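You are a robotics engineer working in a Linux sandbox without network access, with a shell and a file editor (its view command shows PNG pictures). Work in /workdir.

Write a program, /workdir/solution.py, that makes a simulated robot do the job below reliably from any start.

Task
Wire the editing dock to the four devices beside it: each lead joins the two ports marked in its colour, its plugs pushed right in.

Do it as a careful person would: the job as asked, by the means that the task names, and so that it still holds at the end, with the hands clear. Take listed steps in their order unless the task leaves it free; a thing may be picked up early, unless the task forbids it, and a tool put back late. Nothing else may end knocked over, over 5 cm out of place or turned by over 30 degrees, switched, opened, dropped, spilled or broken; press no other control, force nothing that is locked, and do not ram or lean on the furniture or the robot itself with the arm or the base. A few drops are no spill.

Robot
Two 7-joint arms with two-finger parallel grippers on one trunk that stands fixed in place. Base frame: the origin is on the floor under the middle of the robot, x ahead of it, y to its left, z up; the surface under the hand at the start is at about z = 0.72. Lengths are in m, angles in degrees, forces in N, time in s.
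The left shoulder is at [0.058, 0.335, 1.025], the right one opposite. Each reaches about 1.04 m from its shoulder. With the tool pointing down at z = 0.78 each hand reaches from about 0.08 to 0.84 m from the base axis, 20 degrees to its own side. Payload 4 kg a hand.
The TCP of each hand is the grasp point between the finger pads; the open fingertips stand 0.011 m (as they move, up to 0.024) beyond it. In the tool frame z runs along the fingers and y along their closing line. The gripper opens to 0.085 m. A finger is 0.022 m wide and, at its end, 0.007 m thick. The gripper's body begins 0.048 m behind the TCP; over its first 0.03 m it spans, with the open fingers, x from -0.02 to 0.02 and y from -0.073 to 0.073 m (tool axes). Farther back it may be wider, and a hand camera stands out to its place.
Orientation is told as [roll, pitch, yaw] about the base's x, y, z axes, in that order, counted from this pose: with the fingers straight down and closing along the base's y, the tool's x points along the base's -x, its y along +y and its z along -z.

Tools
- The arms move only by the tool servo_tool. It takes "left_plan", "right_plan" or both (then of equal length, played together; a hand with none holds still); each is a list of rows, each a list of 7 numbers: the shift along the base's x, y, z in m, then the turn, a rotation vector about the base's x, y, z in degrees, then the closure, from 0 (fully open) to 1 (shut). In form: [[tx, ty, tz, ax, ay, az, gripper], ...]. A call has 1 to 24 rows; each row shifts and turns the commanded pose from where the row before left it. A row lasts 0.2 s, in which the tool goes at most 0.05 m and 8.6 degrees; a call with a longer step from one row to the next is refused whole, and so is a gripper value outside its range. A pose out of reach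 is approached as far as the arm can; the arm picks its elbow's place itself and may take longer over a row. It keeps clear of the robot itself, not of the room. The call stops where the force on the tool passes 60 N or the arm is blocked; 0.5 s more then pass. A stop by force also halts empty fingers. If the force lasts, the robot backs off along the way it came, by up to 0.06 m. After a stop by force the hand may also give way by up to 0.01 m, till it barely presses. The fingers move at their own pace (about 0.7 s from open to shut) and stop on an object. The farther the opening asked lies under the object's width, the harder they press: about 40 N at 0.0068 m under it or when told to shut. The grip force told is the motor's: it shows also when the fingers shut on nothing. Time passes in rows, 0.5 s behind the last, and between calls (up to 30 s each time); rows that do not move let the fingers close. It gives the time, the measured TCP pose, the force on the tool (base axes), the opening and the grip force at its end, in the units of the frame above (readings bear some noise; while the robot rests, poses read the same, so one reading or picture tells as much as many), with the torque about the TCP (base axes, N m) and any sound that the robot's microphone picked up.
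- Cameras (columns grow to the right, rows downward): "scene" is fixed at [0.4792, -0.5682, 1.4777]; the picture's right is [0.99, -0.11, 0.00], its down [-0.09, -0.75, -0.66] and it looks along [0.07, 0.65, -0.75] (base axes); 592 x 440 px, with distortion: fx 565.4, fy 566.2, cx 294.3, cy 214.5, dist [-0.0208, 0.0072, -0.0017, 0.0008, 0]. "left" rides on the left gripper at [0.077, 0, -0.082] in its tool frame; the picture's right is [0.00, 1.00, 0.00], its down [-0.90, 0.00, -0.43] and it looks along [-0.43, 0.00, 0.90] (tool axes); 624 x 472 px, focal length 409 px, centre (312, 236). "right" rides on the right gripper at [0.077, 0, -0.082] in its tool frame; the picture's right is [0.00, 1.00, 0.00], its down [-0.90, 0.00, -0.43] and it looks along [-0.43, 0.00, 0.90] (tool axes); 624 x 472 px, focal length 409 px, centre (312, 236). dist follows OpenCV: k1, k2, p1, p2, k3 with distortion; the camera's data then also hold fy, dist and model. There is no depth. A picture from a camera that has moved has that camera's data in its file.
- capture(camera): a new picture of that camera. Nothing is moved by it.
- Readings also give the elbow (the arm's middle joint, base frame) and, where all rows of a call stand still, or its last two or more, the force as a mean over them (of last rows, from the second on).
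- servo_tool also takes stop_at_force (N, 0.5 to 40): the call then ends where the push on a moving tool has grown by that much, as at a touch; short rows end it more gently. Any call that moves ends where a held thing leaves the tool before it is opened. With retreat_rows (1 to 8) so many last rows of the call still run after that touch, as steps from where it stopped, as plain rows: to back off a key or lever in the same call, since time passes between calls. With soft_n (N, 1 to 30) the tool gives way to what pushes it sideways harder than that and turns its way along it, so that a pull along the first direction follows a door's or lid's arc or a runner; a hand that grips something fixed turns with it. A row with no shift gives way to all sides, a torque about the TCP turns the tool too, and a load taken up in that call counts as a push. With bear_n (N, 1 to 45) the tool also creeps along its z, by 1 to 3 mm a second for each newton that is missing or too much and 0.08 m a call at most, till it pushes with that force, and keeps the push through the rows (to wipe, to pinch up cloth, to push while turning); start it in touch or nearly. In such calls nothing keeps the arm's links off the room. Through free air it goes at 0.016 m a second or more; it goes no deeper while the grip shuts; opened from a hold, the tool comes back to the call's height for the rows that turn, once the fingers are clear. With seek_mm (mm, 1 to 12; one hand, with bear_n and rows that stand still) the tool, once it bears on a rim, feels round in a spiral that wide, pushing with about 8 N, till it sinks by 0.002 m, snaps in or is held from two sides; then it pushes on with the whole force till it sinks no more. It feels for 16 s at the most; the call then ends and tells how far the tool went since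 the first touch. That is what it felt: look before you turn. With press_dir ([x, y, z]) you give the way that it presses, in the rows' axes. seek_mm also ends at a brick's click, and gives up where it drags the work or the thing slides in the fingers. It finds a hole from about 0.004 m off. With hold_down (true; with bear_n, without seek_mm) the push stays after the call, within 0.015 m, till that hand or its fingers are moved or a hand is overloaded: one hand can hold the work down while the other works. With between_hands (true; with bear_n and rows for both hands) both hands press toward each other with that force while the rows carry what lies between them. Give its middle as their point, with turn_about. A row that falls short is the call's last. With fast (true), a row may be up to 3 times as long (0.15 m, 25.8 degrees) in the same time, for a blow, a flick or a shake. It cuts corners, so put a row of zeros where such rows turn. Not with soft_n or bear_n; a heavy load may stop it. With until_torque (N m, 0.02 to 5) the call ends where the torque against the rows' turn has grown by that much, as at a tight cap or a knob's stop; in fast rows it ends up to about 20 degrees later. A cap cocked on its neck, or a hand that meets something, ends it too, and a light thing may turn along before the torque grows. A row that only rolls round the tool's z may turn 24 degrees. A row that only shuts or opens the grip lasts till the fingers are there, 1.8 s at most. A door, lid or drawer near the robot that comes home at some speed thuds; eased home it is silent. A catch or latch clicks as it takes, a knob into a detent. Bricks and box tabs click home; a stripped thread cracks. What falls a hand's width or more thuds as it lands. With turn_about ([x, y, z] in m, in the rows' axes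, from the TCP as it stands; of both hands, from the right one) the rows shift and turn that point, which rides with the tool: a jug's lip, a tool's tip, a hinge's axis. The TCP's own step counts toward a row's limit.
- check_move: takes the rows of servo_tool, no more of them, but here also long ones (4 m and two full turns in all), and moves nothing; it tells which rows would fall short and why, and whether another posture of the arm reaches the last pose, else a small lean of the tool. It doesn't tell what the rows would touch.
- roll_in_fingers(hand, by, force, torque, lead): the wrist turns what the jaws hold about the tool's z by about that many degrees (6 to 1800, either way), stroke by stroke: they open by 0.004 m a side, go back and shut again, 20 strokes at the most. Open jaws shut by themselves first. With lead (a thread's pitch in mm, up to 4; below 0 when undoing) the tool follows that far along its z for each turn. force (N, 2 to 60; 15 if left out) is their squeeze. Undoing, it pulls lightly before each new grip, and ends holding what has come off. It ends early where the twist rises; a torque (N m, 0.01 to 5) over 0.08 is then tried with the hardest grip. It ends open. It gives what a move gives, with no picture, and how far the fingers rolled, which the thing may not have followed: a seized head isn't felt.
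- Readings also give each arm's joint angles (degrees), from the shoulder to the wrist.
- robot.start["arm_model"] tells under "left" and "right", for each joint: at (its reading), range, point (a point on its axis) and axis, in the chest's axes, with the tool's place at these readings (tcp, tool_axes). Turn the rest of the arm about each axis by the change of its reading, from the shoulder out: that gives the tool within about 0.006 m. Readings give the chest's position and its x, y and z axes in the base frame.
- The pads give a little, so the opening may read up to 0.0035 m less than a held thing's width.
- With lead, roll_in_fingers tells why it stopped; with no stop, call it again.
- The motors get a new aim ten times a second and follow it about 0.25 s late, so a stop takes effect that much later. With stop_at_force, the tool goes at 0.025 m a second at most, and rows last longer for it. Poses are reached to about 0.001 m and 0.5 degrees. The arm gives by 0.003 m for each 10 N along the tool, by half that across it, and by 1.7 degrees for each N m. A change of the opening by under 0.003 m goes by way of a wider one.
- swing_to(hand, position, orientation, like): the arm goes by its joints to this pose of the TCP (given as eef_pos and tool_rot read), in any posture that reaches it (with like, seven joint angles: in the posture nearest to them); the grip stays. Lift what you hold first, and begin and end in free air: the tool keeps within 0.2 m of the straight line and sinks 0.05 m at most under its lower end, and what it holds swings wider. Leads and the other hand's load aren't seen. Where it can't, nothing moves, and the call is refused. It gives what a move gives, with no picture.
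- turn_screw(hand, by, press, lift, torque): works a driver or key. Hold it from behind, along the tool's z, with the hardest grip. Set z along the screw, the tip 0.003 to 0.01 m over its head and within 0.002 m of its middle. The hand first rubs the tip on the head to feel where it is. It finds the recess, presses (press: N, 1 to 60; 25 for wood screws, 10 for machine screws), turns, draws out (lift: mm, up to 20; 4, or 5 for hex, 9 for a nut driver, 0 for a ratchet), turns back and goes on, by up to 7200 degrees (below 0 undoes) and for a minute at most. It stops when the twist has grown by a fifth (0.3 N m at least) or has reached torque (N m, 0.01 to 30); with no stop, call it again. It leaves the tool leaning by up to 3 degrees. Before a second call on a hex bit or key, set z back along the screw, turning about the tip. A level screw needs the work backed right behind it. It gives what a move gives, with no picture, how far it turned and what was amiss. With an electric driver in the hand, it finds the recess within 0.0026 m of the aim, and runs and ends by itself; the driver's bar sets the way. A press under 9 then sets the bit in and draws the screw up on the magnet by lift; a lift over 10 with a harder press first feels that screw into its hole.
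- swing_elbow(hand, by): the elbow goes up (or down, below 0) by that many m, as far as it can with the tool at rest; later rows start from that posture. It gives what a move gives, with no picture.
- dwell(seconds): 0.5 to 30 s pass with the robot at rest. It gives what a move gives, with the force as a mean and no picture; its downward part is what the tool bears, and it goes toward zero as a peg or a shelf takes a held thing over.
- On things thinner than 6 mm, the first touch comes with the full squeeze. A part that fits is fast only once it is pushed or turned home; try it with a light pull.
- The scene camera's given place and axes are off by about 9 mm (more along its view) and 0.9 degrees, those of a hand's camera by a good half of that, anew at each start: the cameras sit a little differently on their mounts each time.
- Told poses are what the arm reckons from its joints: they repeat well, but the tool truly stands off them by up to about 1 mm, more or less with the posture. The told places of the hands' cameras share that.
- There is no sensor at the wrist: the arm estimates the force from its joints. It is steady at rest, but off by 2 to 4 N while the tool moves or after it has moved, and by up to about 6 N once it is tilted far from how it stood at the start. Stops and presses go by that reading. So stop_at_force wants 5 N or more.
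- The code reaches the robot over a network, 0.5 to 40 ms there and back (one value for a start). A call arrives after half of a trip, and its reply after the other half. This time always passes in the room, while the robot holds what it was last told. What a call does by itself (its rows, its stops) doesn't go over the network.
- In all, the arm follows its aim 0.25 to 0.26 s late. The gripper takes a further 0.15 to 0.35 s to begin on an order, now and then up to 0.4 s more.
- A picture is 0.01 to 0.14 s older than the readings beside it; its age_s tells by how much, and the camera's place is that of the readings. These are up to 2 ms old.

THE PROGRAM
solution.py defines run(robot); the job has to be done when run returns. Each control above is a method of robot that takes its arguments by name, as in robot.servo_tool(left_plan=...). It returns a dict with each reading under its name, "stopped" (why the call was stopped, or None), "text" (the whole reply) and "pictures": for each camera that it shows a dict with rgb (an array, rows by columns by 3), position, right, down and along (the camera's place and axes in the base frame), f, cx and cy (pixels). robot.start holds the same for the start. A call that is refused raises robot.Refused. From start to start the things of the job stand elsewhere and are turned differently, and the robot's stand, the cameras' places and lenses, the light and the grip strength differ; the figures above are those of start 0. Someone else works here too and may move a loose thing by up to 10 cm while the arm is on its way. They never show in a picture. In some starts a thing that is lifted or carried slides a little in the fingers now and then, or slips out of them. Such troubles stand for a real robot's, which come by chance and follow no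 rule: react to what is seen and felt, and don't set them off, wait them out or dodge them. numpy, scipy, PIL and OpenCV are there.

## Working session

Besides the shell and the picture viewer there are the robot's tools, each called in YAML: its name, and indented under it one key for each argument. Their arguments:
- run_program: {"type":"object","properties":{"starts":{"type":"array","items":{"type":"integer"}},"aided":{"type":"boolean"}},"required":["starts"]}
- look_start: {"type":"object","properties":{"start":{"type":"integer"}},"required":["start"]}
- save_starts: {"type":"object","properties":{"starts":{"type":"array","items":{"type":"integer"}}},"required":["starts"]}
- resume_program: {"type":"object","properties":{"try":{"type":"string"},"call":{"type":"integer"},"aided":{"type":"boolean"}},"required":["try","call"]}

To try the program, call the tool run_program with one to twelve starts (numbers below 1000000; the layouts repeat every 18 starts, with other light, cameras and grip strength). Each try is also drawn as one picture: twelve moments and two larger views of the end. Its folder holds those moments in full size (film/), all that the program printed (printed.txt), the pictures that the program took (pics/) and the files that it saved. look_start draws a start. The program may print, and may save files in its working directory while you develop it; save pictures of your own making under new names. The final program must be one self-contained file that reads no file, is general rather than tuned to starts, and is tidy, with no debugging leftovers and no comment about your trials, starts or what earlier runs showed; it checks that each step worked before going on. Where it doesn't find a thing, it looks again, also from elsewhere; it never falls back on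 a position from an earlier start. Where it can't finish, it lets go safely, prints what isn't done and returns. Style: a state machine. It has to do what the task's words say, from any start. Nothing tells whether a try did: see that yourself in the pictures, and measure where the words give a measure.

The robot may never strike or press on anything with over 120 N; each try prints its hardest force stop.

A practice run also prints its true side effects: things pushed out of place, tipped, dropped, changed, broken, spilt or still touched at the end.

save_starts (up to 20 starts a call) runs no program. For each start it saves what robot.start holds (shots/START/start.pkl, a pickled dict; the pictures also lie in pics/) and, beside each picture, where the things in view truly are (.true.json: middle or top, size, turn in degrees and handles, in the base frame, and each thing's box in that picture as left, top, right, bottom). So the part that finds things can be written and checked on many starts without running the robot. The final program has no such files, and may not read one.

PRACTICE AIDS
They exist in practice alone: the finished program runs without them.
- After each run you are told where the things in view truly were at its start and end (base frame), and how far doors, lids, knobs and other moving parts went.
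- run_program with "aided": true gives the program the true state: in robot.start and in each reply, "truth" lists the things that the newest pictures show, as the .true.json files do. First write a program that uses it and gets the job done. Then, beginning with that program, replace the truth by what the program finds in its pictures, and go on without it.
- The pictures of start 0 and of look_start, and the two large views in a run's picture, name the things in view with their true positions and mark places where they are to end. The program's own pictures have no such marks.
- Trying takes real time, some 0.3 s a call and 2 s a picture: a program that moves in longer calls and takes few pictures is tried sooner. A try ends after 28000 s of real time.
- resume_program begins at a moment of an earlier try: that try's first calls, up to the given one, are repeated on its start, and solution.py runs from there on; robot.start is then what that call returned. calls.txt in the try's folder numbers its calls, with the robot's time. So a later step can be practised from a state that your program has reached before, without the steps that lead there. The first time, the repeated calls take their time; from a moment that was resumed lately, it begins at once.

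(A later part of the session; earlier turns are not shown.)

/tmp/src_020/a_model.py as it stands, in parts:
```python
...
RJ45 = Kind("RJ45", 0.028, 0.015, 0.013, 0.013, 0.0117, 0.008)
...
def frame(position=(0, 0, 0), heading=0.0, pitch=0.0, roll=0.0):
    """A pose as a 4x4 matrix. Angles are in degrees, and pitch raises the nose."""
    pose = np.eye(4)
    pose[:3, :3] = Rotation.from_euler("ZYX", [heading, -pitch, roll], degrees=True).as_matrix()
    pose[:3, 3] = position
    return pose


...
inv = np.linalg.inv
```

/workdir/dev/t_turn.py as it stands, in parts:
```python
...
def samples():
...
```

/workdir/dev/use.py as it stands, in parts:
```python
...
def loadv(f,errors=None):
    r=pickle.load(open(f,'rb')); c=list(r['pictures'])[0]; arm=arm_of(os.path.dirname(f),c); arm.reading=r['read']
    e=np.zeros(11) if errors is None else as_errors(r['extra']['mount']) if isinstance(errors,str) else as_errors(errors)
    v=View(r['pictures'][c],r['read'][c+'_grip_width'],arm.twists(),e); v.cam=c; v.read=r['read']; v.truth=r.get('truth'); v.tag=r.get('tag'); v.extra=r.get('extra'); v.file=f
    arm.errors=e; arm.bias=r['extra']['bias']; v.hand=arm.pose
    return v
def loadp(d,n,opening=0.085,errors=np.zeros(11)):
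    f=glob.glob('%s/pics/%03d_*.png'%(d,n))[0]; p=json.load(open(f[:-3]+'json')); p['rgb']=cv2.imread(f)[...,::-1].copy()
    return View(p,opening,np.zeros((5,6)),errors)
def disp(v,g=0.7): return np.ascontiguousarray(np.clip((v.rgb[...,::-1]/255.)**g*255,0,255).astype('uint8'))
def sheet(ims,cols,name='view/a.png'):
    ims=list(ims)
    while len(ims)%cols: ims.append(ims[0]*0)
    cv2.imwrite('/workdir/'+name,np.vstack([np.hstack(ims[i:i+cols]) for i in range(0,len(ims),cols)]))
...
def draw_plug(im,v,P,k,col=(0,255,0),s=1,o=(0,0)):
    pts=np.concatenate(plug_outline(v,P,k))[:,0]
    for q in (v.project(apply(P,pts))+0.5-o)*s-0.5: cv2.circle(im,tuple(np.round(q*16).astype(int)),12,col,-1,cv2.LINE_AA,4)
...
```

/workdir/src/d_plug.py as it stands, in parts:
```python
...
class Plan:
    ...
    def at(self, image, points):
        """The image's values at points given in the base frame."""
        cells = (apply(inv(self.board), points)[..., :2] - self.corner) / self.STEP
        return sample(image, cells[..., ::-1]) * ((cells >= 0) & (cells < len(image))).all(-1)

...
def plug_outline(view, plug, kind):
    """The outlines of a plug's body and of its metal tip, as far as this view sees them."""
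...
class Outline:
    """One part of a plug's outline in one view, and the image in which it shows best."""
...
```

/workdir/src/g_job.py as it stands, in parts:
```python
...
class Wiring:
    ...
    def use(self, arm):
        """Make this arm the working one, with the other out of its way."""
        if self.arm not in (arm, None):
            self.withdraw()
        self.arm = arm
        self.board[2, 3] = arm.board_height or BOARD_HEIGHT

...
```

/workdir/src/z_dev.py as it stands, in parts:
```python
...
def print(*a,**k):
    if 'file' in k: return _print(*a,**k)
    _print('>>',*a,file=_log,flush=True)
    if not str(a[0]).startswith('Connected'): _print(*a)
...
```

```bash
cd /workdir; cat src/e_arm.py src/f_grasp.py src/z_dev.py
```

```text
# ---------------------------------------------------------------- the arms

FINGERTIP = 0.0235
WRIST = np.array([0, 0, 0.333])
CAMERA = np.array([-0.077, 0, 0.1055])
CAMERA_AXIS = np.array([0.43, 0, -0.903])
WIDE_OPEN = 0.085
NEAREST, EASY, FARTHEST = 0.265, 0.70, 0.725
ACROSS = 0.22

# With the wrist turned over, the last joint is in mid-range and the hand can face either way along the board.
TURNED_WRIST = [-25, 32, -62, 83, -150, -82, -40]
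PLAIN_WRIST = [-25, 32, -62, 83, 30, 82, 140]


class Interrupted(Exception):
    """A move was stopped or fell short."""


class Arm:
    """One arm with its gripper and camera. Poses are those of the hand frame, as its camera tells places."""

    def __init__(self, robot, side):
        self.robot, self.side = robot, side
        self.sign = 1 if side == "left" else -1
        self.reading = robot.start
        self.model = robot.start["arm_model"][side]
        self.chest = frame(robot.start["chest position"])
        self.chest[:3, :3] = np.transpose(robot.start["chest axes"])
        self.shoulder = apply(self.chest, self.model["point"][1])
        self.closure = 0.0
        self.bias = np.zeros(3)
        self.errors = np.zeros(len(USUAL_ERRORS))
        self.board_height = None
        self.heard = ""

    @property
    def pose(self):
        roll, pitch, yaw = self.reading[self.side + "_tool_rot"]
        told = frame(self.reading[self.side + "_eef_pos"] + self.bias, yaw, -pitch, roll)
        return nudge(self.errors[6:] @ self.twists()) @ told @ frame((0, 0, -FINGERTIP))

    @property
    def opening(self):
        return self.reading[self.side + "_grip_width"]

    def twists(self):
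        """How the hand shifts and turns in the base frame, for each radian of the five middle joints."""
        turns = np.radians(np.subtract(self.reading[self.side + "_joint angles"], self.model["at"]))
        link, rows = self.chest, []
        for turn, point, axis in zip(turns, np.array(self.model["point"]), np.array(self.model["axis"])):
            link = link @ nudge([*point, *(turn * axis)]) @ frame(-point)
            along = link[:3, :3] @ axis
            rows.append([*np.cross(apply(link, point), along), *along])
        return np.array(rows[1:-1])

    def stretch(self, pose):
        """How far the wrist is from the shoulder at this pose."""
        return np.linalg.norm(apply(pose, WRIST) - self.shoulder)

    def reaches(self, pose):
        """Whether the hand gets to this pose without coming near the other arm."""
        return NEAREST - 0.012 < self.stretch(pose) < FARTHEST and self.sign * pose[1, 3] > -ACROSS

    def nearest_reachable(self, pose, lean=0):
        """The pose brought within reach: leaned away from the shoulder by up to lean degrees, then shifted level."""
        axis = unit(np.cross((0, 0, 1), apply(pose, WRIST) - self.shoulder))
        pose = pose.copy()
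        for _ in range(lean):
            if self.stretch(pose) < NEAREST:
                pose[:3, :3] = Rotation.from_rotvec(axis, degrees=True).as_matrix() @ pose[:3, :3]
        out = apply(pose, WRIST) - self.shoulder
        radius = np.sqrt(np.clip(out @ out, NEAREST ** 2, FARTHEST ** 2) - out[2] ** 2)
        return frame((*(unit(out[:2]) * radius - out[:2]), 0)) @ pose

    def look(self):
        """A picture that shows the hand at rest, however old it is."""
        self.reading = self.robot.dwell(seconds=0.5)
        picture = self.robot.capture(camera=self.side)["pictures"][self.side]
        return View(picture, self.opening, self.twists(), self.errors)

    def play(self, rows, **options):
        """Run rows of shift and turn with the present grip. Returns why they stopped, or None."""
        plan = [[*map(float, row), self.closure] for row in rows]
        self.reading = self.robot.servo_tool(**{self.side + "_plan": plan}, **options)
        self.heard += " ".join(line for line in self.reading["text"].split("\n") if line.startswith("heard"))
        return self.reading["stopped"]

    def move(self, *poses, step=0.045, turn=8.0, **options):
        """Go through the poses in straight lines, by at most step (m) and turn (degrees) a row."""
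        rows, last = [], self.pose
        for pose in poses:
            shift = apply(pose, (0, 0, FINGERTIP)) - apply(last, (0, 0, FINGERTIP))
            twist = Rotation.from_matrix(pose[:3, :3] @ last[:3, :3].T).as_rotvec(degrees=True)
            count = int(max(np.linalg.norm(shift) / step, np.linalg.norm(twist) / turn)) + 1
            rows += [np.r_[shift, twist] / count] * count
            last = pose
        for first in range(0, len(rows), 24):
            stopped = self.play(rows[first:first + 24], **options)
            if stopped:
                raise Interrupted(stopped)

    def settle(self, pose, step=0.01):
        """Go to a pose, and correct what the arm missed it by."""
        for _ in range(3):
            self.move(pose, step=step)
            miss = inv(pose) @ self.pose
            if np.linalg.norm(miss[:3, 3]) < 0.0009 and abs(angles(miss)).max() < 0.8:
                return
        if np.linalg.norm(miss[:3, 3]) > 0.004 or abs(angles(miss)).max() > 3:
            raise Interrupted("the pose is out of reach")

    def feel(self, pose):
        """Go gently to a pose. A touch ends the move, and is trouble unless it comes just before the end."""
        try:
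            self.move(pose, step=0.005, stop_at_force=9)
        except Interrupted:
            if np.linalg.norm((pose - self.pose)[:3, 3]) > 0.003:
                raise

    def grip(self, opening):
        self.closure = float(np.clip(1 - opening / WIDE_OPEN, 0, 1))
        self.play(np.zeros((3, 6)))

    def get_ready(self):
        """Swing to the working posture in front of the shoulder."""
        place = (self.shoulder + (0.43, -0.085 * self.sign, 0.025)).tolist()
        for posture in (TURNED_WRIST, PLAIN_WRIST, TURNED_WRIST):
            try:
                self.reading = self.robot.swing_to(hand=self.side, position=place, orientation=[0, 0, 0], like=posture)
            except self.robot.Refused:
                continue
            if posture is TURNED_WRIST and not self.reading["stopped"]:
                return

    def contorted(self):
        """Whether the shoulder or the wrist has passed its straight position and left the working posture."""
        joints = self.reading[self.side + "_joint angles"]
        return joints[1] < 0 or joints[5] > -10 or max(abs(joints[0]), abs(joints[2])) > 155

    def elbow_out(self):
        """Lower an elbow that has crept up, which keeps the shoulder and the wrist bent and so quick to turn."""
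        line = unit(apply(self.pose, WRIST) - self.shoulder)
        elbow = self.reading[self.side + "_elbow"] - self.shoulder
        elbow = elbow - line * (elbow @ line)
        radius = np.linalg.norm(elbow)
        if 0.05 < self.sign * elbow @ unit(np.cross((0, 0, 1), line)) / radius < 0.55:
            drop = elbow[2] - 0.68 * radius * np.linalg.norm(line[:2])
            self.reading = self.robot.swing_elbow(hand=self.side, by=-float(drop))

    def rise(self, height):
        """Draw the hand up along its fingers, if it is under this height."""
        pose = self.pose
        if pose[2, 3] < height - 0.003:
            self.move(pose @ frame((0, 0, (height - pose[2, 3]) / pose[2, 2])), step=0.03)

    def park(self):
        self.move(frame(self.shoulder + (0.34, 0.04 * self.sign, 0)))
        self.elbow_out()


def gripper_points(opening):
    """Points on the gripper and its camera, in the hand frame."""
    half = opening / 2
    heights = np.arange(0, 0.14, 0.005)
    widths = np.interp(heights, (0, 0.02, 0.051, 0.095, 0.11, 0.135),
                       (half + 0.008, half + 0.012, half + 0.031, max(0.067, half + 0.031), 0.067, 0.045))
    depths = np.interp(heights, (0, 0.03, 0.051, 0.1, 0.115), (0.011, 0.012, 0.02, 0.02, 0.038))
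    body = [(x * depth, y * width, z) for z, width, depth in zip(heights, widths, depths)
            for x, y in product((-1, 0, 1), np.linspace(-1, 1, 9))]
    return np.vstack([body, CAMERA + list(product(np.linspace(-0.022, 0.022, 4), repeat=3))])


def clearance(hand, points, boxes):
    """The least distance from the gripper's points to the boxes' tops and sides, for a pose in the board frame."""
    x, y, z = apply(hand, points).T[..., None]
    x0, x1, y0, y1, _, top = boxes.T
    return np.maximum.reduce([x0 - x, x - x1, y0 - y, y - y1, z - top]).min()


def aim_camera(target, distance, heading, pitch, roll):
    """The hand's pose that puts the target in the middle of its picture."""
    return frame(target, heading, pitch, roll) @ frame(-CAMERA - distance * CAMERA_AXIS)


# ---------------------------------------------------------------- planning a grasp and a way to the port

Grasp = namedtuple("Grasp", "landing beside final")
PAD_SETBACK = 0.018
FINGER_ROOM = 0.008
TILT = 15


def level(pose):
    """The pose's footprint on the board."""
    return frame((pose[0, 3], pose[1, 3], 0), angles(pose)[0])


def grasp_spot(plug, kind):
    """The place under a plug where the fingertips go."""
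    underside = apply(plug, (-0.025, 0, 0))[2] - kind.height / 2
    return level(plug) @ frame((-PAD_SETBACK, 0, max(underside - 0.001, 0)))


def straddle(spot, opening, aside, tilt, roll):
    """The hand's pose beside a spot, with the lowest corner of its fingers just over the spot's height."""
    height = 0.0013 + 0.011 * abs(np.sin(np.radians(tilt))) + (opening / 2 + 0.007) * abs(np.sin(np.radians(roll)))
    return spot @ frame((0, aside, height), 0, tilt, roll)


def under_fingers(cables, hand, opening):
    """The cables' points that the fingers would meet, or get between them, on coming down to this pose."""
    x, y, _ = apply(inv(hand), cables).T
    return cables[(abs(x) < 0.015) & (abs(y) < opening / 2 + 0.01)]


def landing_places(spot, port, connected):
    """Places in line with a grasp spot, the best first: near it, and inside any loop that its port is inside."""
    loops = [(a.y, b.y) for a, b in combinations(connected, 2) if a.colour == b.colour and (a.y > port.y) != (b.y > port.y)]
    places = [spot @ frame((0.012 * step, 0, 0)) for step in (0, 1, 2, 3, -1, -2, -3, -4, -5, -6)]
    return sorted(places, key=lambda place: any((a > place[1, 3]) == (b > place[1, 3]) for a, b in loops))


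def plan_grasp(spot, opening, reaches, boxes, landings=None, cables=np.zeros((0, 3))):
    """How to bring the fingers, opened so far, to a spot (board frame), or None.

    Where a cable runs over the spot, the fingers come down clear of it and shove it away as they slide there.
    Close to a device they come down leaning away from it, and draw the thing aside as they straighten.
    """
    points = gripper_points(opening)
    raised = cables[cables[:, 2] > 0.013]

    def free(*poses):
        return all(reaches(pose) and clearance(pose, points, boxes) > 0.003 for pose in poses)

    leans = [(0, 0)] + [(side * shift, -side * roll) for roll, shift, side in
                        product((5, 10, 14), (0.008, 0.016, 0.024, 0.032), (1, -1))]
    postures = [(tilt, aside, roll) for tilts in ((TILT, 22, 28), (8, 1), (-8, -18))
                for (aside, roll), tilt in product(leans, tilts)
                if free(straddle(spot, opening, aside, tilt, 0), straddle(spot, opening, 0, tilt, roll))]
    for place, (tilt, aside, roll) in product(landings or [spot], postures):
        landing = straddle(place, opening, 0, tilt, roll)
        if len(under_fingers(raised, landing, opening)) < 20 and free(landing, landing @ frame((0, 0, 0.04))):
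            poses = landing, straddle(spot, opening, 0, tilt, roll), straddle(spot, opening, aside, tilt, 0)
            # Over a cable that lies on the board, the fingertips stay a cable's thickness higher.
            trodden = sum((under_fingers(cables, pose, opening)[:, 2] < 0.007).sum() for pose in poses[:2]) > 20
            return Grasp(*(frame((0, 0, trodden * max(0.003 - spot[2, 3], 0))) @ pose for pose in poses))
    return None


def way_to_port(plug, port, connected):
    """Poses (board frame) that lead a lifted plug to its port without winding its cable round a connected lead."""
    x, y = plug[:2, 3]
    side = np.sign(y - port.y)
    other_end = next(other for other in PORTS if other.colour == port.colour and other is not port)
    if port is BACKUP and other_end not in connected and connected:
        # Draw the lead's far plug through under the connected leads, then lay the slack outward.
        return [frame((x, y, 0.06), angles(plug)[0]), frame((-0.10, 0.43, 0.06), 90),
                frame((-0.20, 0.49, 0.06), 70), frame((-0.21, port.y + 0.06, 0.06), 25)]
    if abs(y - port.y) < 0.13 or abs(port.y) > 0.1:
        return []
    if not any(min(y, port.y) < other.y < max(y, port.y) for other in connected):
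        return [frame((min(x, -0.13), y - 0.055 * side, 0.055), 45 * side)]
    # Go round the outside of the loops, which draws the cable out from under them.
    outside = frame((min(x, -0.19), y - 0.03 * side, 0.05), 85 * side)
    if other_end not in connected:
        # Turn early, so that the cable bends instead of pushing its free plug on under another lead.
        return [outside] + [frame((out, port.y + part * (y - port.y), 0.045), heading * side)
                            for out, part, heading in ((-0.27, 0.62, 62), (-0.265, 0.35, 27), (-0.2, 0.08, 7))]
    return [outside, frame((-0.26, (y + port.y) / 2, 0.05), 70 * side),
            frame((-0.23, port.y + 0.03 * side, 0.065), 25 * side)]


# ======== development logging ========
import pickle, time as _time
np.set_printoptions(precision=4, suppress=True, linewidth=200)
_KINDS={17:USB_A,14:USB_C,21:HDMI,15:RJ45}
_S={'n':0,'state':'','job':None,'truth':None,'calls':0}
_log=open('log.txt','w')
def _p(*a): print(*a,file=_log,flush=True)
def _fmt(D): return '%s %s'%((D[:3,3]*1e3).round(1),angles(D).round(1))
class _Proxy:
    def __init__(s,r): s._r=r; s.start=r.start; s.Refused=r.Refused; s.last=r.start
    def __getattr__(s,name):
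        f=getattr(s._r,name)
        def call(**kw):
            out=f(**kw); _S['calls']+=1
            if name=='capture':
                _S['n']+=1; job=_S['job']; _S['truth']=out.get('truth')
                arm=[a for a in job.arms if a.side==kw['camera']][0]
                pickle.dump(dict(pictures=out['pictures'],truth=out.get('truth'),read={k:v for k,v in s.last.items() if k not in('pictures','arm_model')},tag=_S['state'],
                    extra=dict(board=None if job.board is None else job.board.copy(),mount=arm.errors,hand=arm.pose,bias=arm.bias,held=job.held,plug=job.plug,port=job.port and STEPS.index(job.port),done=[STEPS.index(p) for p in job.done])),open('cap_%03d.pkl'%_S['n'],'wb'))
                _p('   pic',_S['n'],kw['camera'])
            else:
                s.last=out
                extra=[l for l in out['text'].split('\n') if not l.startswith(('stops so','stopped','time','left_','right_','chest','left j','right j'))]
                side='left' if 'left_plan' in kw or kw.get('hand')=='left' else 'right'
                F=np.array(out[side+'_wrist_force'])
                if out['stopped'] or extra or np.linalg.norm(F)>5: _p('   call',_S['calls'],side,'F',F,'w',out[side+'_grip_width'],(out['stopped'] or '')[:150],extra)
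            return out
        return call
def _near(P,colour):
    best=None
    for t in _S['truth'] or []:
        if t['name']==colour+' plug':
            k=_KINDS[round(t['size'][0]*1000)]
            T=frame(t['centre'],t['yaw']+90,t['tilt']-90)@frame((t['size'][2]/2-k.tip,0,0)); T[:3,3]+=_S['job'].arm.bias
            if best is None or np.linalg.norm(T[:3,3]-P[:3,3])<np.linalg.norm(best[:3,3]-P[:3,3]): best=T
    return '' if best is None else 'err '+_fmt(inv(best)@P)
_fit_plug=fit_plug
def fit_plug(views,plug,colour,kind,spread):
    P,seen=_fit_plug(views,plug,colour,kind,spread)
    _p('   fit',colour,kind.name,len(views),'seen %.2f'%seen,'at',_fmt(inv(_S['job'].board)@P),'moved',_fmt(inv(plug)@P),_near(P,colour)); return P,seen
_fit_board=fit_board
def fit_board(views,board,slack,calibrate=False,**k):
    B,M,r=_fit_board(views,board,slack,calibrate,**k)
    _p('   board',len(r),'rings',_fmt(inv(board)@B),*(['abs',_fmt(B),'mount',(M[:3]*1e3).round(1),np.degrees(M[3:]).round(2)] if calibrate else [])); return B,M,r
def _wrap(name):
    f=getattr(Wiring,name)
    def g(self):
        _S['state']=name
        if name in('next_port','carry','aim'):
            pickle.dump(dict(state=name,board=self.board,arm=self.arms.index(self.arm),arms=[(a.errors,a.bias,a.board_height,a.closure) for a in self.arms],done=[STEPS.index(p) for p in self.done],entered=[STEPS.index(p) for p in self.entered],
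                tries=[self.tries[p] for p in STEPS],port=self.port and STEPS.index(self.port),held=self.held,start={k:self.robot.start[k] for k in('arm_model','chest position','chest axes')},calls=_S['calls']),open('state_%03d.pkl'%_S['calls'],'wb'))
        if name=='find_plug': _p('=====',self.port.name,'try',self.tries[self.port])
        info=''
        if name=='take': info='slide %.0f aside %.0f tilt %.0f roll %.0f'%((inv(self.grasp.beside)@self.grasp.landing)[0,3]*1e3,(inv(level(self.plug))@self.grasp.final)[1,3]*1e3,angles(self.grasp.final)[1],angles(self.grasp.beside)[2])
        if name in('carry','insert'): info='w %.4f held %s'%(self.arm.opening,_fmt(self.held))
        if name=='carry': info+=' dev '+_fmt(inv(self.board@self.grasp.final)@self.arm.pose)
        if name=='let_go': info='w %.4f at %s'%(self.arm.opening,_fmt(inv(self.board)@self.arm.pose))
        if name=='release': info='plug at '+_fmt(inv(self.board@port_frame(self.port))@self.arm.pose@self.held)+' stretch %.3f'%self.arm.stretch(self.arm.pose)
        if name=='next_port' and not self.done: info='bias %s'%[(a.bias*1e3).round(1) for a in self.arms]
        _p(name,self.arm.side if self.arm else '','t=%.0f c=%d'%(self.robot.last['time'],_S['calls']),info,*([np.round(self.robot.last[self.arm.side+'_joint angles']).astype(int)[[2,5,6]]] if name in('take','aim','insert') else []))
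        return f(self)
    g.__name__=name; setattr(Wiring,name,g)
for _n in [n for n,f in vars(Wiring).items() if callable(f) and f.__code__.co_argcount==1 and not f.__code__.co_flags&4 and n not in('run','holds_plug','held_plug','withdraw','close_in')]: _wrap(_n)
_print=print
def print(*a,**k):
    if 'file' in k: return _print(*a,**k)
    _print('>>',*a,file=_log,flush=True)
    if not str(a[0]).startswith('Connected'): _print(*a)
def run(robot):
    proxy=_Proxy(robot); st=globals().get('_RESUME')
    if st: proxy.start={**robot.start,**st['start']}
    job=_S['job']=Wiring(proxy)
    if st:
        job.board=st['board']; job.arm=job.arms[st['arm']]; job.done={STEPS[i] for i in st['done']}; job.tries=dict(zip(STEPS,st['tries'])); job.held=st['held']; job.entered={STEPS[i] for i in st.get('entered',st['done'])}; _S['calls']=st['calls']
        job.port=None if st['port'] is None else STEPS[st['port']]
        for a,x in zip(job.arms,st['arms']): a.errors,a.bias,a.board_height,a.closure=x
        job.get_ready=getattr(job,st['state'])
    if globals().get('_STOP') is not None:
        orig=job.next_port
        def next_port():
            if STEPS[_STOP] in job.done:
                for y in(-0.19,0.19):
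                    pose=frame((-0.13,y,0.26),0,0); job.choose_arm(pose); job.travel(pose); job.arm.look()
                return None
            return orig()
        job.next_port=next_port
    job.run()
```

```bash
cd /workdir; cat src/c_board.py; cat dev/t_turn.py dev/t_turn2.py dev/t_turn3.py dev/exp_turn.py dev/odd.sh dev/pics.py; ls runs | tail -50
```

```text
# ---------------------------------------------------------------- finding the board by its port marks

def ring_outline():
    """Points on the edges of a port's coloured ring, and their directions away from the colour."""
    points, outward = [], []
    for (width, height), sign in ((RING_OUTER, 1), (RING_INNER, -1)):
        for side, part in product((-1, 1), np.linspace(-0.6, 0.6, 5)):
            points += [(0, side * width / 2, part * height / 2), (0, part * width / 2, side * height / 2)]
            outward += [(0, side * sign, 0), (0, 0, side * sign)]
    return np.array(points), np.array(outward, float)


RING_POINTS, RING_OUTWARD = ring_outline()
Sighting = namedtuple("Sighting", "view port points pixels normals")
USUAL_ERRORS = np.r_[[0.006] * 3, np.radians([0.6] * 3 + [0.05] * 5)]


def colour_spots(view, height):
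    """Colour and level place of the patches that are about as large as a port's ring, with or without its plug."""
    spots = []
    for colour in ("red", "blue", "yellow"):
        mask = (tint(view.rgb, colour) > 0.5).astype(np.uint8)
        for contour in cv2.findContours(mask, cv2.RETR_LIST, cv2.CHAIN_APPROX_SIMPLE)[0]:
            if cv2.contourArea(contour) < 4000:
                cv2.fillPoly(mask, [contour], 1)
        mask = cv2.morphologyEx(mask, cv2.MORPH_OPEN, disc(9))
        _, _, stats, centres = cv2.connectedComponentsWithStats(mask)
        for (_, _, width, rows, _), place in zip(stats[1:], view.on_plane(centres[1:], height)):
            if 0.02 < max(width, rows) / view.focal[0] * np.linalg.norm(place - view.pose[:3, 3]) < 0.075:
                spots.append((colour, place[:2]))
    return spots


def spot_board(view, height):
    """A rough board pose from the pattern of the coloured rings, or None."""
    spots = colour_spots(view, height + PORT_HEIGHT)
    pairs = [(port, place) for port in PORTS for colour, place in spots if colour == port.colour]
    guesses = []
    for (port_a, a), (port_b, b) in combinations(pairs, 2):
        span = port_b.y - port_a.y
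        if span == 0 or abs(np.linalg.norm(b - a) - abs(span)) > 0.008 + 0.08 * abs(span):
            continue
        left = (b - a) / span
        facing = (a - view.pose[:2, 3]) @ [left[1], -left[0]] > 0
        agreeing = {port: place for port, place in pairs
                    if np.linalg.norm(a + (port.y - port_a.y) * left - place) < 0.018}
        if facing and len(agreeing) >= 3:
            guesses.append(agreeing)
    best, most = None, 4.9
    for guess in sorted(guesses, key=len, reverse=True)[:12]:
        left, origin = np.polyfit([port.y for port in guess], list(guess.values()), 1)
        board = frame((*origin, height), np.degrees(np.arctan2(-left[0], left[1])))
        votes = 1.5 * len(guess) + 0.5 * sum(sight_ring(view, board, port, 0.018) is not None for port in PORTS)
        if votes > most:
            best, most = board, votes
    return best


def sight_ring(view, board, port, slack):
    """The edges of one port's ring, looked for within slack of where the board's pose puts it."""
    points = apply(port_frame(port), RING_POINTS)
    outward = RING_OUTWARD @ board[:3, :3].T
    pixels, normals = image_normals(view, apply(board, points), np.cross(outward, board[:3, 0]), outward)
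    if view.shows(pixels).mean() < 0.7:
        return None
    image = view.channel(port.colour)
    radius = int(slack * view.focal[0] / np.linalg.norm(apply(board, points[0]) - view.pose[:3, 3])) + 1
    shifts = np.mgrid[-radius:radius + 1, -radius:radius + 1].reshape(2, -1).T[:, None]
    contrast = sample(image, pixels + shifts - 1.5 * normals) - sample(image, pixels + shifts + 1.5 * normals)
    pixels = pixels + shifts[np.clip(contrast, -20, 20).mean(1).argmax()]
    offsets = np.arange(-2.5, 2.6, 0.5)
    distance, strength = peaks(slopes(image, pixels, normals, offsets), offsets)
    good = view.shows(pixels) & (abs(distance) < 1.9) & (strength > max(2.5, 0.3 * np.median(strength)))
    if good.mean() < 0.5:
        return None
    return Sighting(view, port, points[good], (pixels + distance[:, None] * normals)[good], normals[good])


def fit_board(views, board, slack, calibrate=False, height_slack=1e-5):
    """Fit the board's pose, and if asked the errors of the camera and the joints, to the rings in these views.

    Returns the pose, the errors and the sightings that agree with them.
    """
    errors, agreeing = views[0].errors, []
    spread = np.r_[0.05, 0.05, height_slack, 0.1, USUAL_ERRORS] if calibrate else np.r_[slack, slack, height_slack, slack]
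    for reach in (slack, 0.002):
        sightings = [sight_ring(view, board, port, reach) for view in views for port in PORTS]
        sightings = [sighting for sighting in sightings if sighting]
        if not sightings:
            return board, errors, []

        def solution(steps):
            change = steps * spread
            return board @ nudge([*change[:3], 0, 0, change[3]]), change[4:] if calibrate else errors

        def misses(steps):
            pose, trial = solution(steps)
            cameras = {view: view.corrected(trial) for view in views}
            return [((s.view.project(apply(pose, s.points), cameras[s.view]) - s.pixels) * s.normals).sum(1)
                    for s in sightings]

        steps = least_squares(lambda x: np.concatenate(misses(x) + [x]), np.zeros(len(spread)), loss="soft_l1").x
        agreeing = [s for s, miss in zip(sightings, misses(steps)) if np.median(abs(miss)) < 1.2]
        board, errors = solution(steps)
        for view in views:
            view.errors, view.pose = errors, view.corrected(errors)
    return board, errors, agreeing
exec(open('/workdir/dev/aims.py').read())
def samples():
    out=[]
    for f in aim_caps('runs/02[24]_*')+aim_caps('runs/019_*')+aim_caps('runs/017_*'):
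        try: v=loadv(f,'own')
        except Exception as e: continue
        out.append((f,v,STEPS[v.extra['port']],v.hand,v.extra['held'],0,'near'))
    for f in sorted(glob.glob('runs/032_*/cap_*.pkl')+glob.glob('runs/033_*/cap_*.pkl')):
        tag=pickle.load(open(f,'rb'))['tag']
        if tag[:5] in('turne','level','aim'):
            v=loadv(f,'own'); port=STEPS[v.extra['port']]; held=v.extra['held']; turn=angles(held)[1]+15 if tag[0]=='t' else 0
            if tag[0]=='t': held=frame((0.0175,0,port.kind.height/2-0.0095),0,-15)
            if tag=='aim' and (inv(v.extra['board'])@v.hand)[2,3]>0.1: continue
            out.append((f,v,port,v.hand,held,turn,'far' if '135' in tag else 'near'))
    ref=loadv('runs/024_start5005/cap_025.pkl','own'); ch=inv(ref.pose)@ref.hand; held=ref.extra['held']
    for n in (152,163,166,177):
        v=loadp('runs/023_start5005',n,0.015); out.append((str(n),v,SERVER,v.pose@ch,held,45,'near'))
    return out
exec(open('/workdir/dev/t_turn.py').read())
import collections
PIV=frame((0,0,0.003))
TURNS=np.arange(-20,61,5); SL=np.arange(-0.004,0.0041,0.00025)
def table(view,hand,held,colour,kind):
    T=[]; grey=np.log(view.channel('white')+6)
    img=grey if colour=='white' else tint(view.rgb,colour)
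    for turn in TURNS:
        plug=hand@PIV@frame(pitch=turn)@inv(PIV)@held
        poses=np.array([frame(s*(hand[:3,:3]@(0.7,0,0.7)))@plug for s in SL])
        body,tip=plug_outline(view,plug,kind)
        cross=lambda r:r[abs(r[:,1,1])>0.9]
        b,t=cross(body),cross(tip) if len(tip) else tip
        parts=[(b[b[:,0,0]<-kind.length/2],img),(b[b[:,0,0]>-kind.length/2],img),(t[t[:,0,0]>kind.tip/2] if len(t) else t,grey)]
        row=[]
        for r,im in parts:
            if not len(r): row.append(np.zeros((len(SL),3))); continue
            o=Outline(view,plug,r,colour)
            px=view.project(np.einsum("nij,kj->nki", poses[:, :3, :3], o.points) + poses[:, None, :3, 3])
            fall=sample(im,px-2*o.normals)-sample(im,px+2*o.normals)
            row.append(np.c_[fall.mean(1),abs(fall).mean(1),abs(fall).min(1)])
        T.append(row)
    return np.array(T)
out=[(f,port.colour,port.kind.name,true,where,table(v,hand,held,port.colour,port.kind)) for f,v,port,hand,held,true,where in samples()]
pickle.dump(out,open('/tmp/turn.pkl','wb'))
ims=[]
for f,v,port,hand,held,true,where in samples():
    if port.colour=='white' and '033_' in f and where=='near':
        im=cv2.resize(disp(v,0.6)[230:440,257:367],None,fx=1.25,fy=1.25,interpolation=cv2.INTER_CUBIC); cv2.putText(im,'%.0f'%true,(3,18),0,0.6,(0,255,0),2); ims.append(im)
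sheet(ims[:20],10)
import pickle,numpy as np,collections
TURNS=np.arange(-20,61,5); SL=np.arange(-0.004,0.0041,0.00025)
D=pickle.load(open('/tmp/turn.pkl','rb'))
for wt,sc in((0.5,0.3),(0.5,0.15),(1,0.15)):
  by=collections.defaultdict(list); print('--',wt,sc)
  for f,colour,kind,true,where,T in D:
    if 'start5014/cap_05' in f or where=='far': continue
    if colour=='white': S=np.tanh(T[:,0,:,1]/sc)+np.tanh(T[:,1,:,1]/sc)
    else: S=np.tanh(T[:,0,:,0]/0.5)+np.tanh(T[:,1,:,0]/0.5)
    S=S+wt*np.tanh(T[:,2,:,1]/sc)-(SL/0.004)**2*0.2
    s=S.max(1); near=s[abs(TURNS)<=10].max(); far=s[abs(TURNS)>10].max()
    by[colour=='white',abs(true)>5].append((round(float(far-near),2),int(true),int(TURNS[s.argmax()])))
  for k,v in sorted(by.items()):
    v.sort(reverse=not k[1]); print(k,len(v),v if k[1] else v[:6])

# ---- experiment: pictures of plugs that are held at a wrong tilt
_turned={}
_take=Wiring.take; _aim=Wiring.aim
_TURNS=[45,25,35,55,20,40,-20,30,45]
def _take2(self):
    k=STEPS.index(self.port)
    if self.port is not ASIDE and k not in _turned:
        turn=_TURNS[(k+int(abs(self.board[1,3])*1000))%9]
        opening=self.port.kind.width+FINGER_ROOM; spot=grasp_spot(self.plug,self.port.kind)
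        pose=straddle(spot,opening,0,15-turn,0)
        if not (self.grasp.landing-self.grasp.final).any() and self.in_reach(pose) and clearance(pose,gripper_points(opening),self.boxes)>0.003:
            _turned[k]=turn; self.grasp=Grasp(pose,pose,pose); _p('INJECT',turn)
            self.arm.move(self.arm.nearest_reachable(self.board@pose@frame((0,0,0.06))))
    return _take(self)
def _aim2(self):
    arm,port=self.arm,self.port; k=STEPS.index(port)
    nominal=frame((0.0175,0,-0.0035),0,-15)
    if _turned.get(k):
        for x,z in((-0.135,0.056),(-0.085,0.056)):
            arm.move(arm.nearest_reachable(self.board@frame((x,port.y,z))@inv(nominal),15),step=0.02,turn=6); _S['state']='turned%d'%(x*1000); arm.look()
        _turned[k]=0
        arm.move(arm.nearest_reachable(self.hand_for(frame((-0.1,port.y,0.05))),15),step=0.02,turn=6)
        return self.set_down
    if self.aims==0:
        arm.move(arm.nearest_reachable(self.hand_for(frame((-0.135,port.y,0.056))),15),step=0.02,turn=6); _S['state']='level-135'; arm.look()
    return _aim(self)
_take2.__name__='take'; _aim2.__name__='aim'
Wiring.take=_take2; Wiring.aim=_aim2
#!/bin/bash
# only the tries that were not plain
for d in "$@"; do echo "## $d"; bash dev/brief.sh $d 260 | grep -v -E "try 1 \| p[0-9]+ (left|right) take\([^)]*\)( OK)?( inspect >>All four.*)?$" | grep -v -E "^( p1)?$"; done
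import sys,cv2,numpy as np,glob
d=sys.argv[1]; ims=[]
for n in sys.argv[2:]:
    f=glob.glob('%s/pics/%03d_*.png'%(d,int(n)))[0]
    im=cv2.resize(cv2.imread(f),(468,354),interpolation=cv2.INTER_AREA); im=np.clip((im/255.)**0.75*255,0,255).astype('uint8'); cv2.putText(im,f.split('/')[-1],(10,30),0,0.7,(0,255,255),2); ims.append(im)
while len(ims)%3: ims.append(ims[0]*0)
cv2.imwrite('view/a.png',np.vstack([np.hstack(ims[i:i+3]) for i in range(0,len(ims),3)]))
020_start3003
020_start3004
020_start3005
020_start3006
020_start3007
020_start3008
020_start3009
020_start3010
020_start3011
021_start3010
022_start3003
022_start3010
022_start3012
022_start3013
022_start3014
022_start3015
022_start3016
022_start3017
022_start4001
022_start4015
022_start4033
022_start4046
023_start5005
023_start5009
023_start5010
023_start5011
023_start5012
023_start5013
023_start5014
023_start5015
023_start5016
023_start5017
023_start5018
023_start5019
024_start5005
024_start5017
025_start5017
026_start5017
027_start5017
028_start5005
029_start5005
030_start5005
031_start5017
032_start5009
032_start5010
032_start5013
032_start5014
033_start5011
033_start5012
033_start5015
```

```bash
cd /workdir; cat dev/aims.py dev/use.py dev/ed.py dev/brief.sh | head -90
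```

```text
exec(open('/workdir/dev/use.py').read())
import re
def aim_caps(pattern):
    out=[]
    for f in sorted(glob.glob(pattern+'/log.txt')):
        L=open(f).read().split('\n')
        for i,l in enumerate(L):
            if l.startswith('aim '):
                for k in range(i+1,min(i+4,len(L))):
                    m=re.match(r'\s+pic (\d+)',L[k])
                    if m: out.append('%s/cap_%03d.pkl'%(os.path.dirname(f),int(m[1]))); break
    return [f for f in out if os.path.exists(f)]
import glob,pickle,json,time,sys,os
for _f in sorted(glob.glob('/workdir/src/[a-y]_*.py')): exec(compile(open(_f).read(),_f,'exec'))
np.set_printoptions(precision=4,suppress=True,linewidth=170)
class _R: pass
def arm_of(d,side):
    st=pickle.load(open(sorted(glob.glob(d+'/state*.pkl'))[0],'rb'))['start']; r=_R(); r.start=st; return Arm(r,side)
def as_errors(m):
    m=np.asarray(m)
    return m if m.ndim==1 else np.r_[m[:3,3],Rotation.from_matrix(m[:3,:3]).as_rotvec(),np.zeros(5)]
def loadv(f,errors=None):
    r=pickle.load(open(f,'rb')); c=list(r['pictures'])[0]; arm=arm_of(os.path.dirname(f),c); arm.reading=r['read']
    e=np.zeros(11) if errors is None else as_errors(r['extra']['mount']) if isinstance(errors,str) else as_errors(errors)
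    v=View(r['pictures'][c],r['read'][c+'_grip_width'],arm.twists(),e); v.cam=c; v.read=r['read']; v.truth=r.get('truth'); v.tag=r.get('tag'); v.extra=r.get('extra'); v.file=f
    arm.errors=e; arm.bias=r['extra']['bias']; v.hand=arm.pose
    return v
def loadp(d,n,opening=0.085,errors=np.zeros(11)):
    f=glob.glob('%s/pics/%03d_*.png'%(d,n))[0]; p=json.load(open(f[:-3]+'json')); p['rgb']=cv2.imread(f)[...,::-1].copy()
    return View(p,opening,np.zeros((5,6)),errors)
def disp(v,g=0.7): return np.ascontiguousarray(np.clip((v.rgb[...,::-1]/255.)**g*255,0,255).astype('uint8'))
def sheet(ims,cols,name='view/a.png'):
    ims=list(ims)
    while len(ims)%cols: ims.append(ims[0]*0)
    cv2.imwrite('/workdir/'+name,np.vstack([np.hstack(ims[i:i+cols]) for i in range(0,len(ims),cols)]))
KINDS={17:USB_A,14:USB_C,21:HDMI,15:RJ45}
def true_plugs(truth):
    out=[]
    for t in truth or []:
        if 'plug' in t['name']:
            k=KINDS[round(t['size'][0]*1000)]
            out.append((t['name'].split()[0],k,frame(t['centre'],t['yaw']+90)@frame((t['size'][2]/2-k.tip,0,0)),t['tilt']))
    return out
def draw_plug(im,v,P,k,col=(0,255,0),s=1,o=(0,0)):
    pts=np.concatenate(plug_outline(v,P,k))[:,0]
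    for q in (v.project(apply(P,pts))+0.5-o)*s-0.5: cv2.circle(im,tuple(np.round(q*16).astype(int)),12,col,-1,cv2.LINE_AA,4)
def crop_plug(v,P,k,r=70,s=2,extra=()):
    c=v.project(apply(P,[-k.length/2,0,0])).astype(int); o=np.clip(c-r,0,[624-2*r,472-2*r])
    im=cv2.resize(disp(v)[o[1]:o[1]+2*r,o[0]:o[0]+2*r],None,fx=s,fy=s,interpolation=cv2.INTER_CUBIC)
    for Q in extra: draw_plug(im,v,Q,k,(255,0,255),s,o)
    draw_plug(im,v,P,k,(0,255,0),s,o); return im
def rel(A,B):
    D=inv(A)@B; return '%s %s'%((D[:3,3]*1e3).round(1),angles(D).round(1))
def edit(p,*pairs):
    s=open(p).read()
    for a,b in pairs:
        if isinstance(a,tuple):
            i=s.index(a[0]); j=s.index(a[1],i); s=s[:i]+b+s[j:]
        else:
            assert s.count(a)==1,(p,a,s.count(a)); s=s.replace(a,b)
    open(p,'w').write(s)
#!/bin/bash
# one line per try of a plug
awk '/^=====/{printf "\n%s |", substr($0,7); next} /^   pic/{if(!first){printf " p%s",$2}; first=1; next} /^>>/{if($2!="Connected:") printf " >>%s", substr($0,4,70); else printf " OK"; next} /^take/{printf " %s take(s%s a%s t%s r%s)", $2,$6,$8,$10,$12; next} /^(set_down|press_home|recover|rock_home|back_off|inspect|drag|pinch|push)/{printf " %s",$1} /^find_plug/{first=0}' $1/log.txt | cut -c1-${2:-230}; echo
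```

```bash
cd /workdir; cat >> src/d_plug.py <<'EOF'


def swung_plug(view, hand, held, colour, kind):
    """The pose in the hand of a plug that has clearly swung up or down between the pads, or None.

    A swing leaves the flanks where they are, so only the edges that run across the plug are looked at.
    """
    pads, swings, slides = frame((0, 0, 0.003)), np.arange(-20, 61, 5), np.linspace(-0.003, 0.003, 33)
    poses, scores = [pads @ frame(pitch=swing) @ inv(pads) @ held for swing in swings], []
    for pose in poses:
        slid = np.array([hand @ frame((slide, 0, slide)) @ pose for slide in slides])
        body, tip = (rows[abs(rows[:, 1, 1]) > 0.9] for rows in plug_outline(view, hand @ pose, kind))
        rear = body[:, 0, 0] < -kind.length / 2
        edges = ((body[rear], colour, 1), (body[~rear], colour, 1), (tip[tip[:, 0, 0] > kind.tip / 2], "white", 0.6))
        score = sum(weight * Outline(view, hand @ pose, rows, shade).scores(slid, 2) / len(rows)
                    for rows, shade, weight in edges if len(rows))
        scores.append((score - 0.2 * (slides / slides[-1]) ** 2).max())
    best, level = np.argmax(scores), np.max(scores, where=abs(swings) <= 5, initial=0)
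    swung_plug.info = (scores[best] - level, swings[best], np.max(scores, where=abs(swings) >= 20, initial=0) - level)
    return poses[best] if abs(swings[best]) >= 20 and scores[best] > level + 0.28 else None
EOF
cat > dev/t_turn4.py <<'EOF'
exec(open('/workdir/dev/t_turn.py').read())
import collections
by=collections.defaultdict(list); t0=time.time(); S=samples()
for f,v,port,hand,held,true,where in S:
    if where=='far': continue
    r=swung_plug(v,hand,held,port.colour,port.kind); a,b,c=swung_plug.info
    by[port.colour=='white',abs(true)>5].append((round(float(c),2),int(true),int(b),r is not None,f[-24:-4]))
print((time.time()-t0)/len(S))
for k,v in sorted(by.items()):
    v.sort(reverse=not k[1]); print(k,len(v)); 
    for x in (v if k[1] else v[:8]): print('   ',x)
EOF
python dev/t_turn4.py
```

```text
0.041749575863713806
(False, False) 232
    (0.34, 0, 25, True, '32_start5014/cap_053')
    (0.19, 0, 45, False, '32_start5009/cap_072')
    (0.1, 0, 40, False, '32_start5009/cap_032')
    (0.08, 0, 45, False, '32_start5009/cap_037')
    (0.02, 0, 45, False, '32_start5014/cap_041')
    (-0.03, 0, 5, False, '19_start2007/cap_032')
    (-0.03, 0, 0, False, '32_start5010/cap_040')
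    (-0.04, 0, 0, False, '32_start5013/cap_041')
(False, np.True_) 22
    (0.23, 45, 20, False, '')
    (0.37, 45, 10, False, '')
    (0.43, 45, 15, False, '')
    (0.6, 44, 30, True, '32_start5014/cap_096')
    (0.63, 45, 15, False, '')
    (0.7, -20, -20, True, '32_start5014/cap_065')
    (0.73, 24, 30, True, '32_start5009/cap_067')
    (0.74, 19, 40, True, '32_start5013/cap_048')
    (0.78, 23, 25, True, '32_start5009/cap_078')
    (0.78, 43, 45, True, '32_start5009/cap_044')
    (0.8, 37, 45, True, '32_start5014/cap_036')
    (0.84, 34, 30, True, '32_start5013/cap_036')
    (0.87, 40, 30, True, '32_start5014/cap_048')
    (0.91, 29, 30, True, '32_start5013/cap_089')
    (0.94, 42, 35, True, '32_start5014/cap_084')
    (1.04, 24, 30, True, '32_start5010/cap_083')
    (1.07, 28, 30, True, '32_start5013/cap_078')
    (1.12, 18, 30, True, '32_start5010/cap_035')
    (1.12, 29, 25, True, '32_start5010/cap_053')
    (1.12, 44, 30, True, '32_start5009/cap_055')
    (1.31, 44, 40, True, '32_start5010/cap_071')
    (1.52, 18, 25, True, '32_start5013/cap_059')
(True, False) 91
    (0.58, 0, 40, True, '19_start1999/cap_018')
    (0.5, 0, 60, True, '33_start5012/cap_037')
    (0.5, 0, 40, True, '/017_start30/cap_025')
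    (0.47, 0, 55, True, '32_start5014/cap_020')
    (0.46, 0, 30, True, '/017_start30/cap_019')
    (0.45, 0, 55, True, '19_start1010/cap_019')
    (0.45, 0, 50, True, '33_start5012/cap_026')
    (0.45, 0, 25, True, '33_start5011/cap_026')
(True, np.True_) 3
    (0.49, 35, 30, True, '33_start5012/cap_049')
    (0.68, 22, 60, True, '33_start5011/cap_032')
    (0.8, 23, 45, True, '33_start5012/cap_032')
```

```bash
cd /workdir; cat > dev/t_turn5.py <<'EOF'
exec(open('/workdir/dev/use.py').read())
ref=loadv('runs/024_start5005/cap_025.pkl','own'); ch=inv(ref.pose)@ref.hand; held=ref.extra['held']
ims=[]
for n in (151,152,163,166,177):
    v=loadp('runs/023_start5005',n,0.015); hand=v.pose@ch
    for sw in (None,15,40):
        im=cv2.resize(disp(v,0.5)[230:440,247:377],None,fx=2,fy=2,interpolation=cv2.INTER_CUBIC)
        if sw is not None:
            pads=frame((0,0,0.003)); draw_plug(im,v,hand@pads@frame(pitch=sw)@inv(pads)@held,RJ45,(0,255,0),2,np.array((247,230)))
        cv2.putText(im,'%d %s'%(n,sw),(3,18),0,0.6,(0,255,0),2); ims.append(im)
sheet([ims[i] for i in (0,3,6,9,12,1,4,7,10,13,2,5,8,11,14)],5)
EOF
python dev/t_turn5.py
```

```text
Traceback (most recent call last):
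  File "/workdir/dev/t_turn5.py", line 5, in <module>
    v=loadp('runs/023_start5005',n,0.015); hand=v.pose@ch
  File "<string>", line 17, in loadp
IndexError: list index out of range
```

View /workdir/view/a.png

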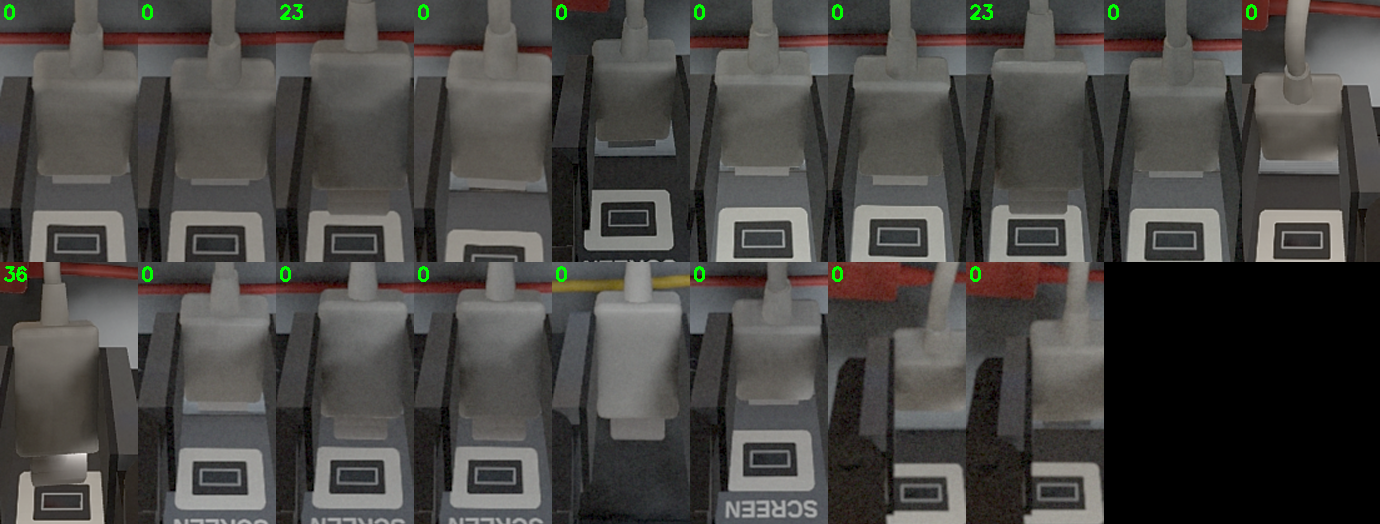

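```bash
cd /workdir; ls runs/023_start5005/pics/*.png | sed 's/.*\///' | awk -F_ '$1>135 && $1<185' | tr '\n' ' '; sed -i 's/(151,152,163,166,177)/(147,152,163,166,177)/' dev/t_turn5.py; n=$(ls runs/023_start5005/pics/*.png | sed 's/.*\///' | awk -F_ '$1<152{x=$1} END{print x+0}'); sed -i "s/(147,152/($n,152/" dev/t_turn5.py; python dev/t_turn5.py
```

```text
136_left.png 140_left.png 149_left.png 152_left.png 163_left.png 166_left.png 177_left.png 
```

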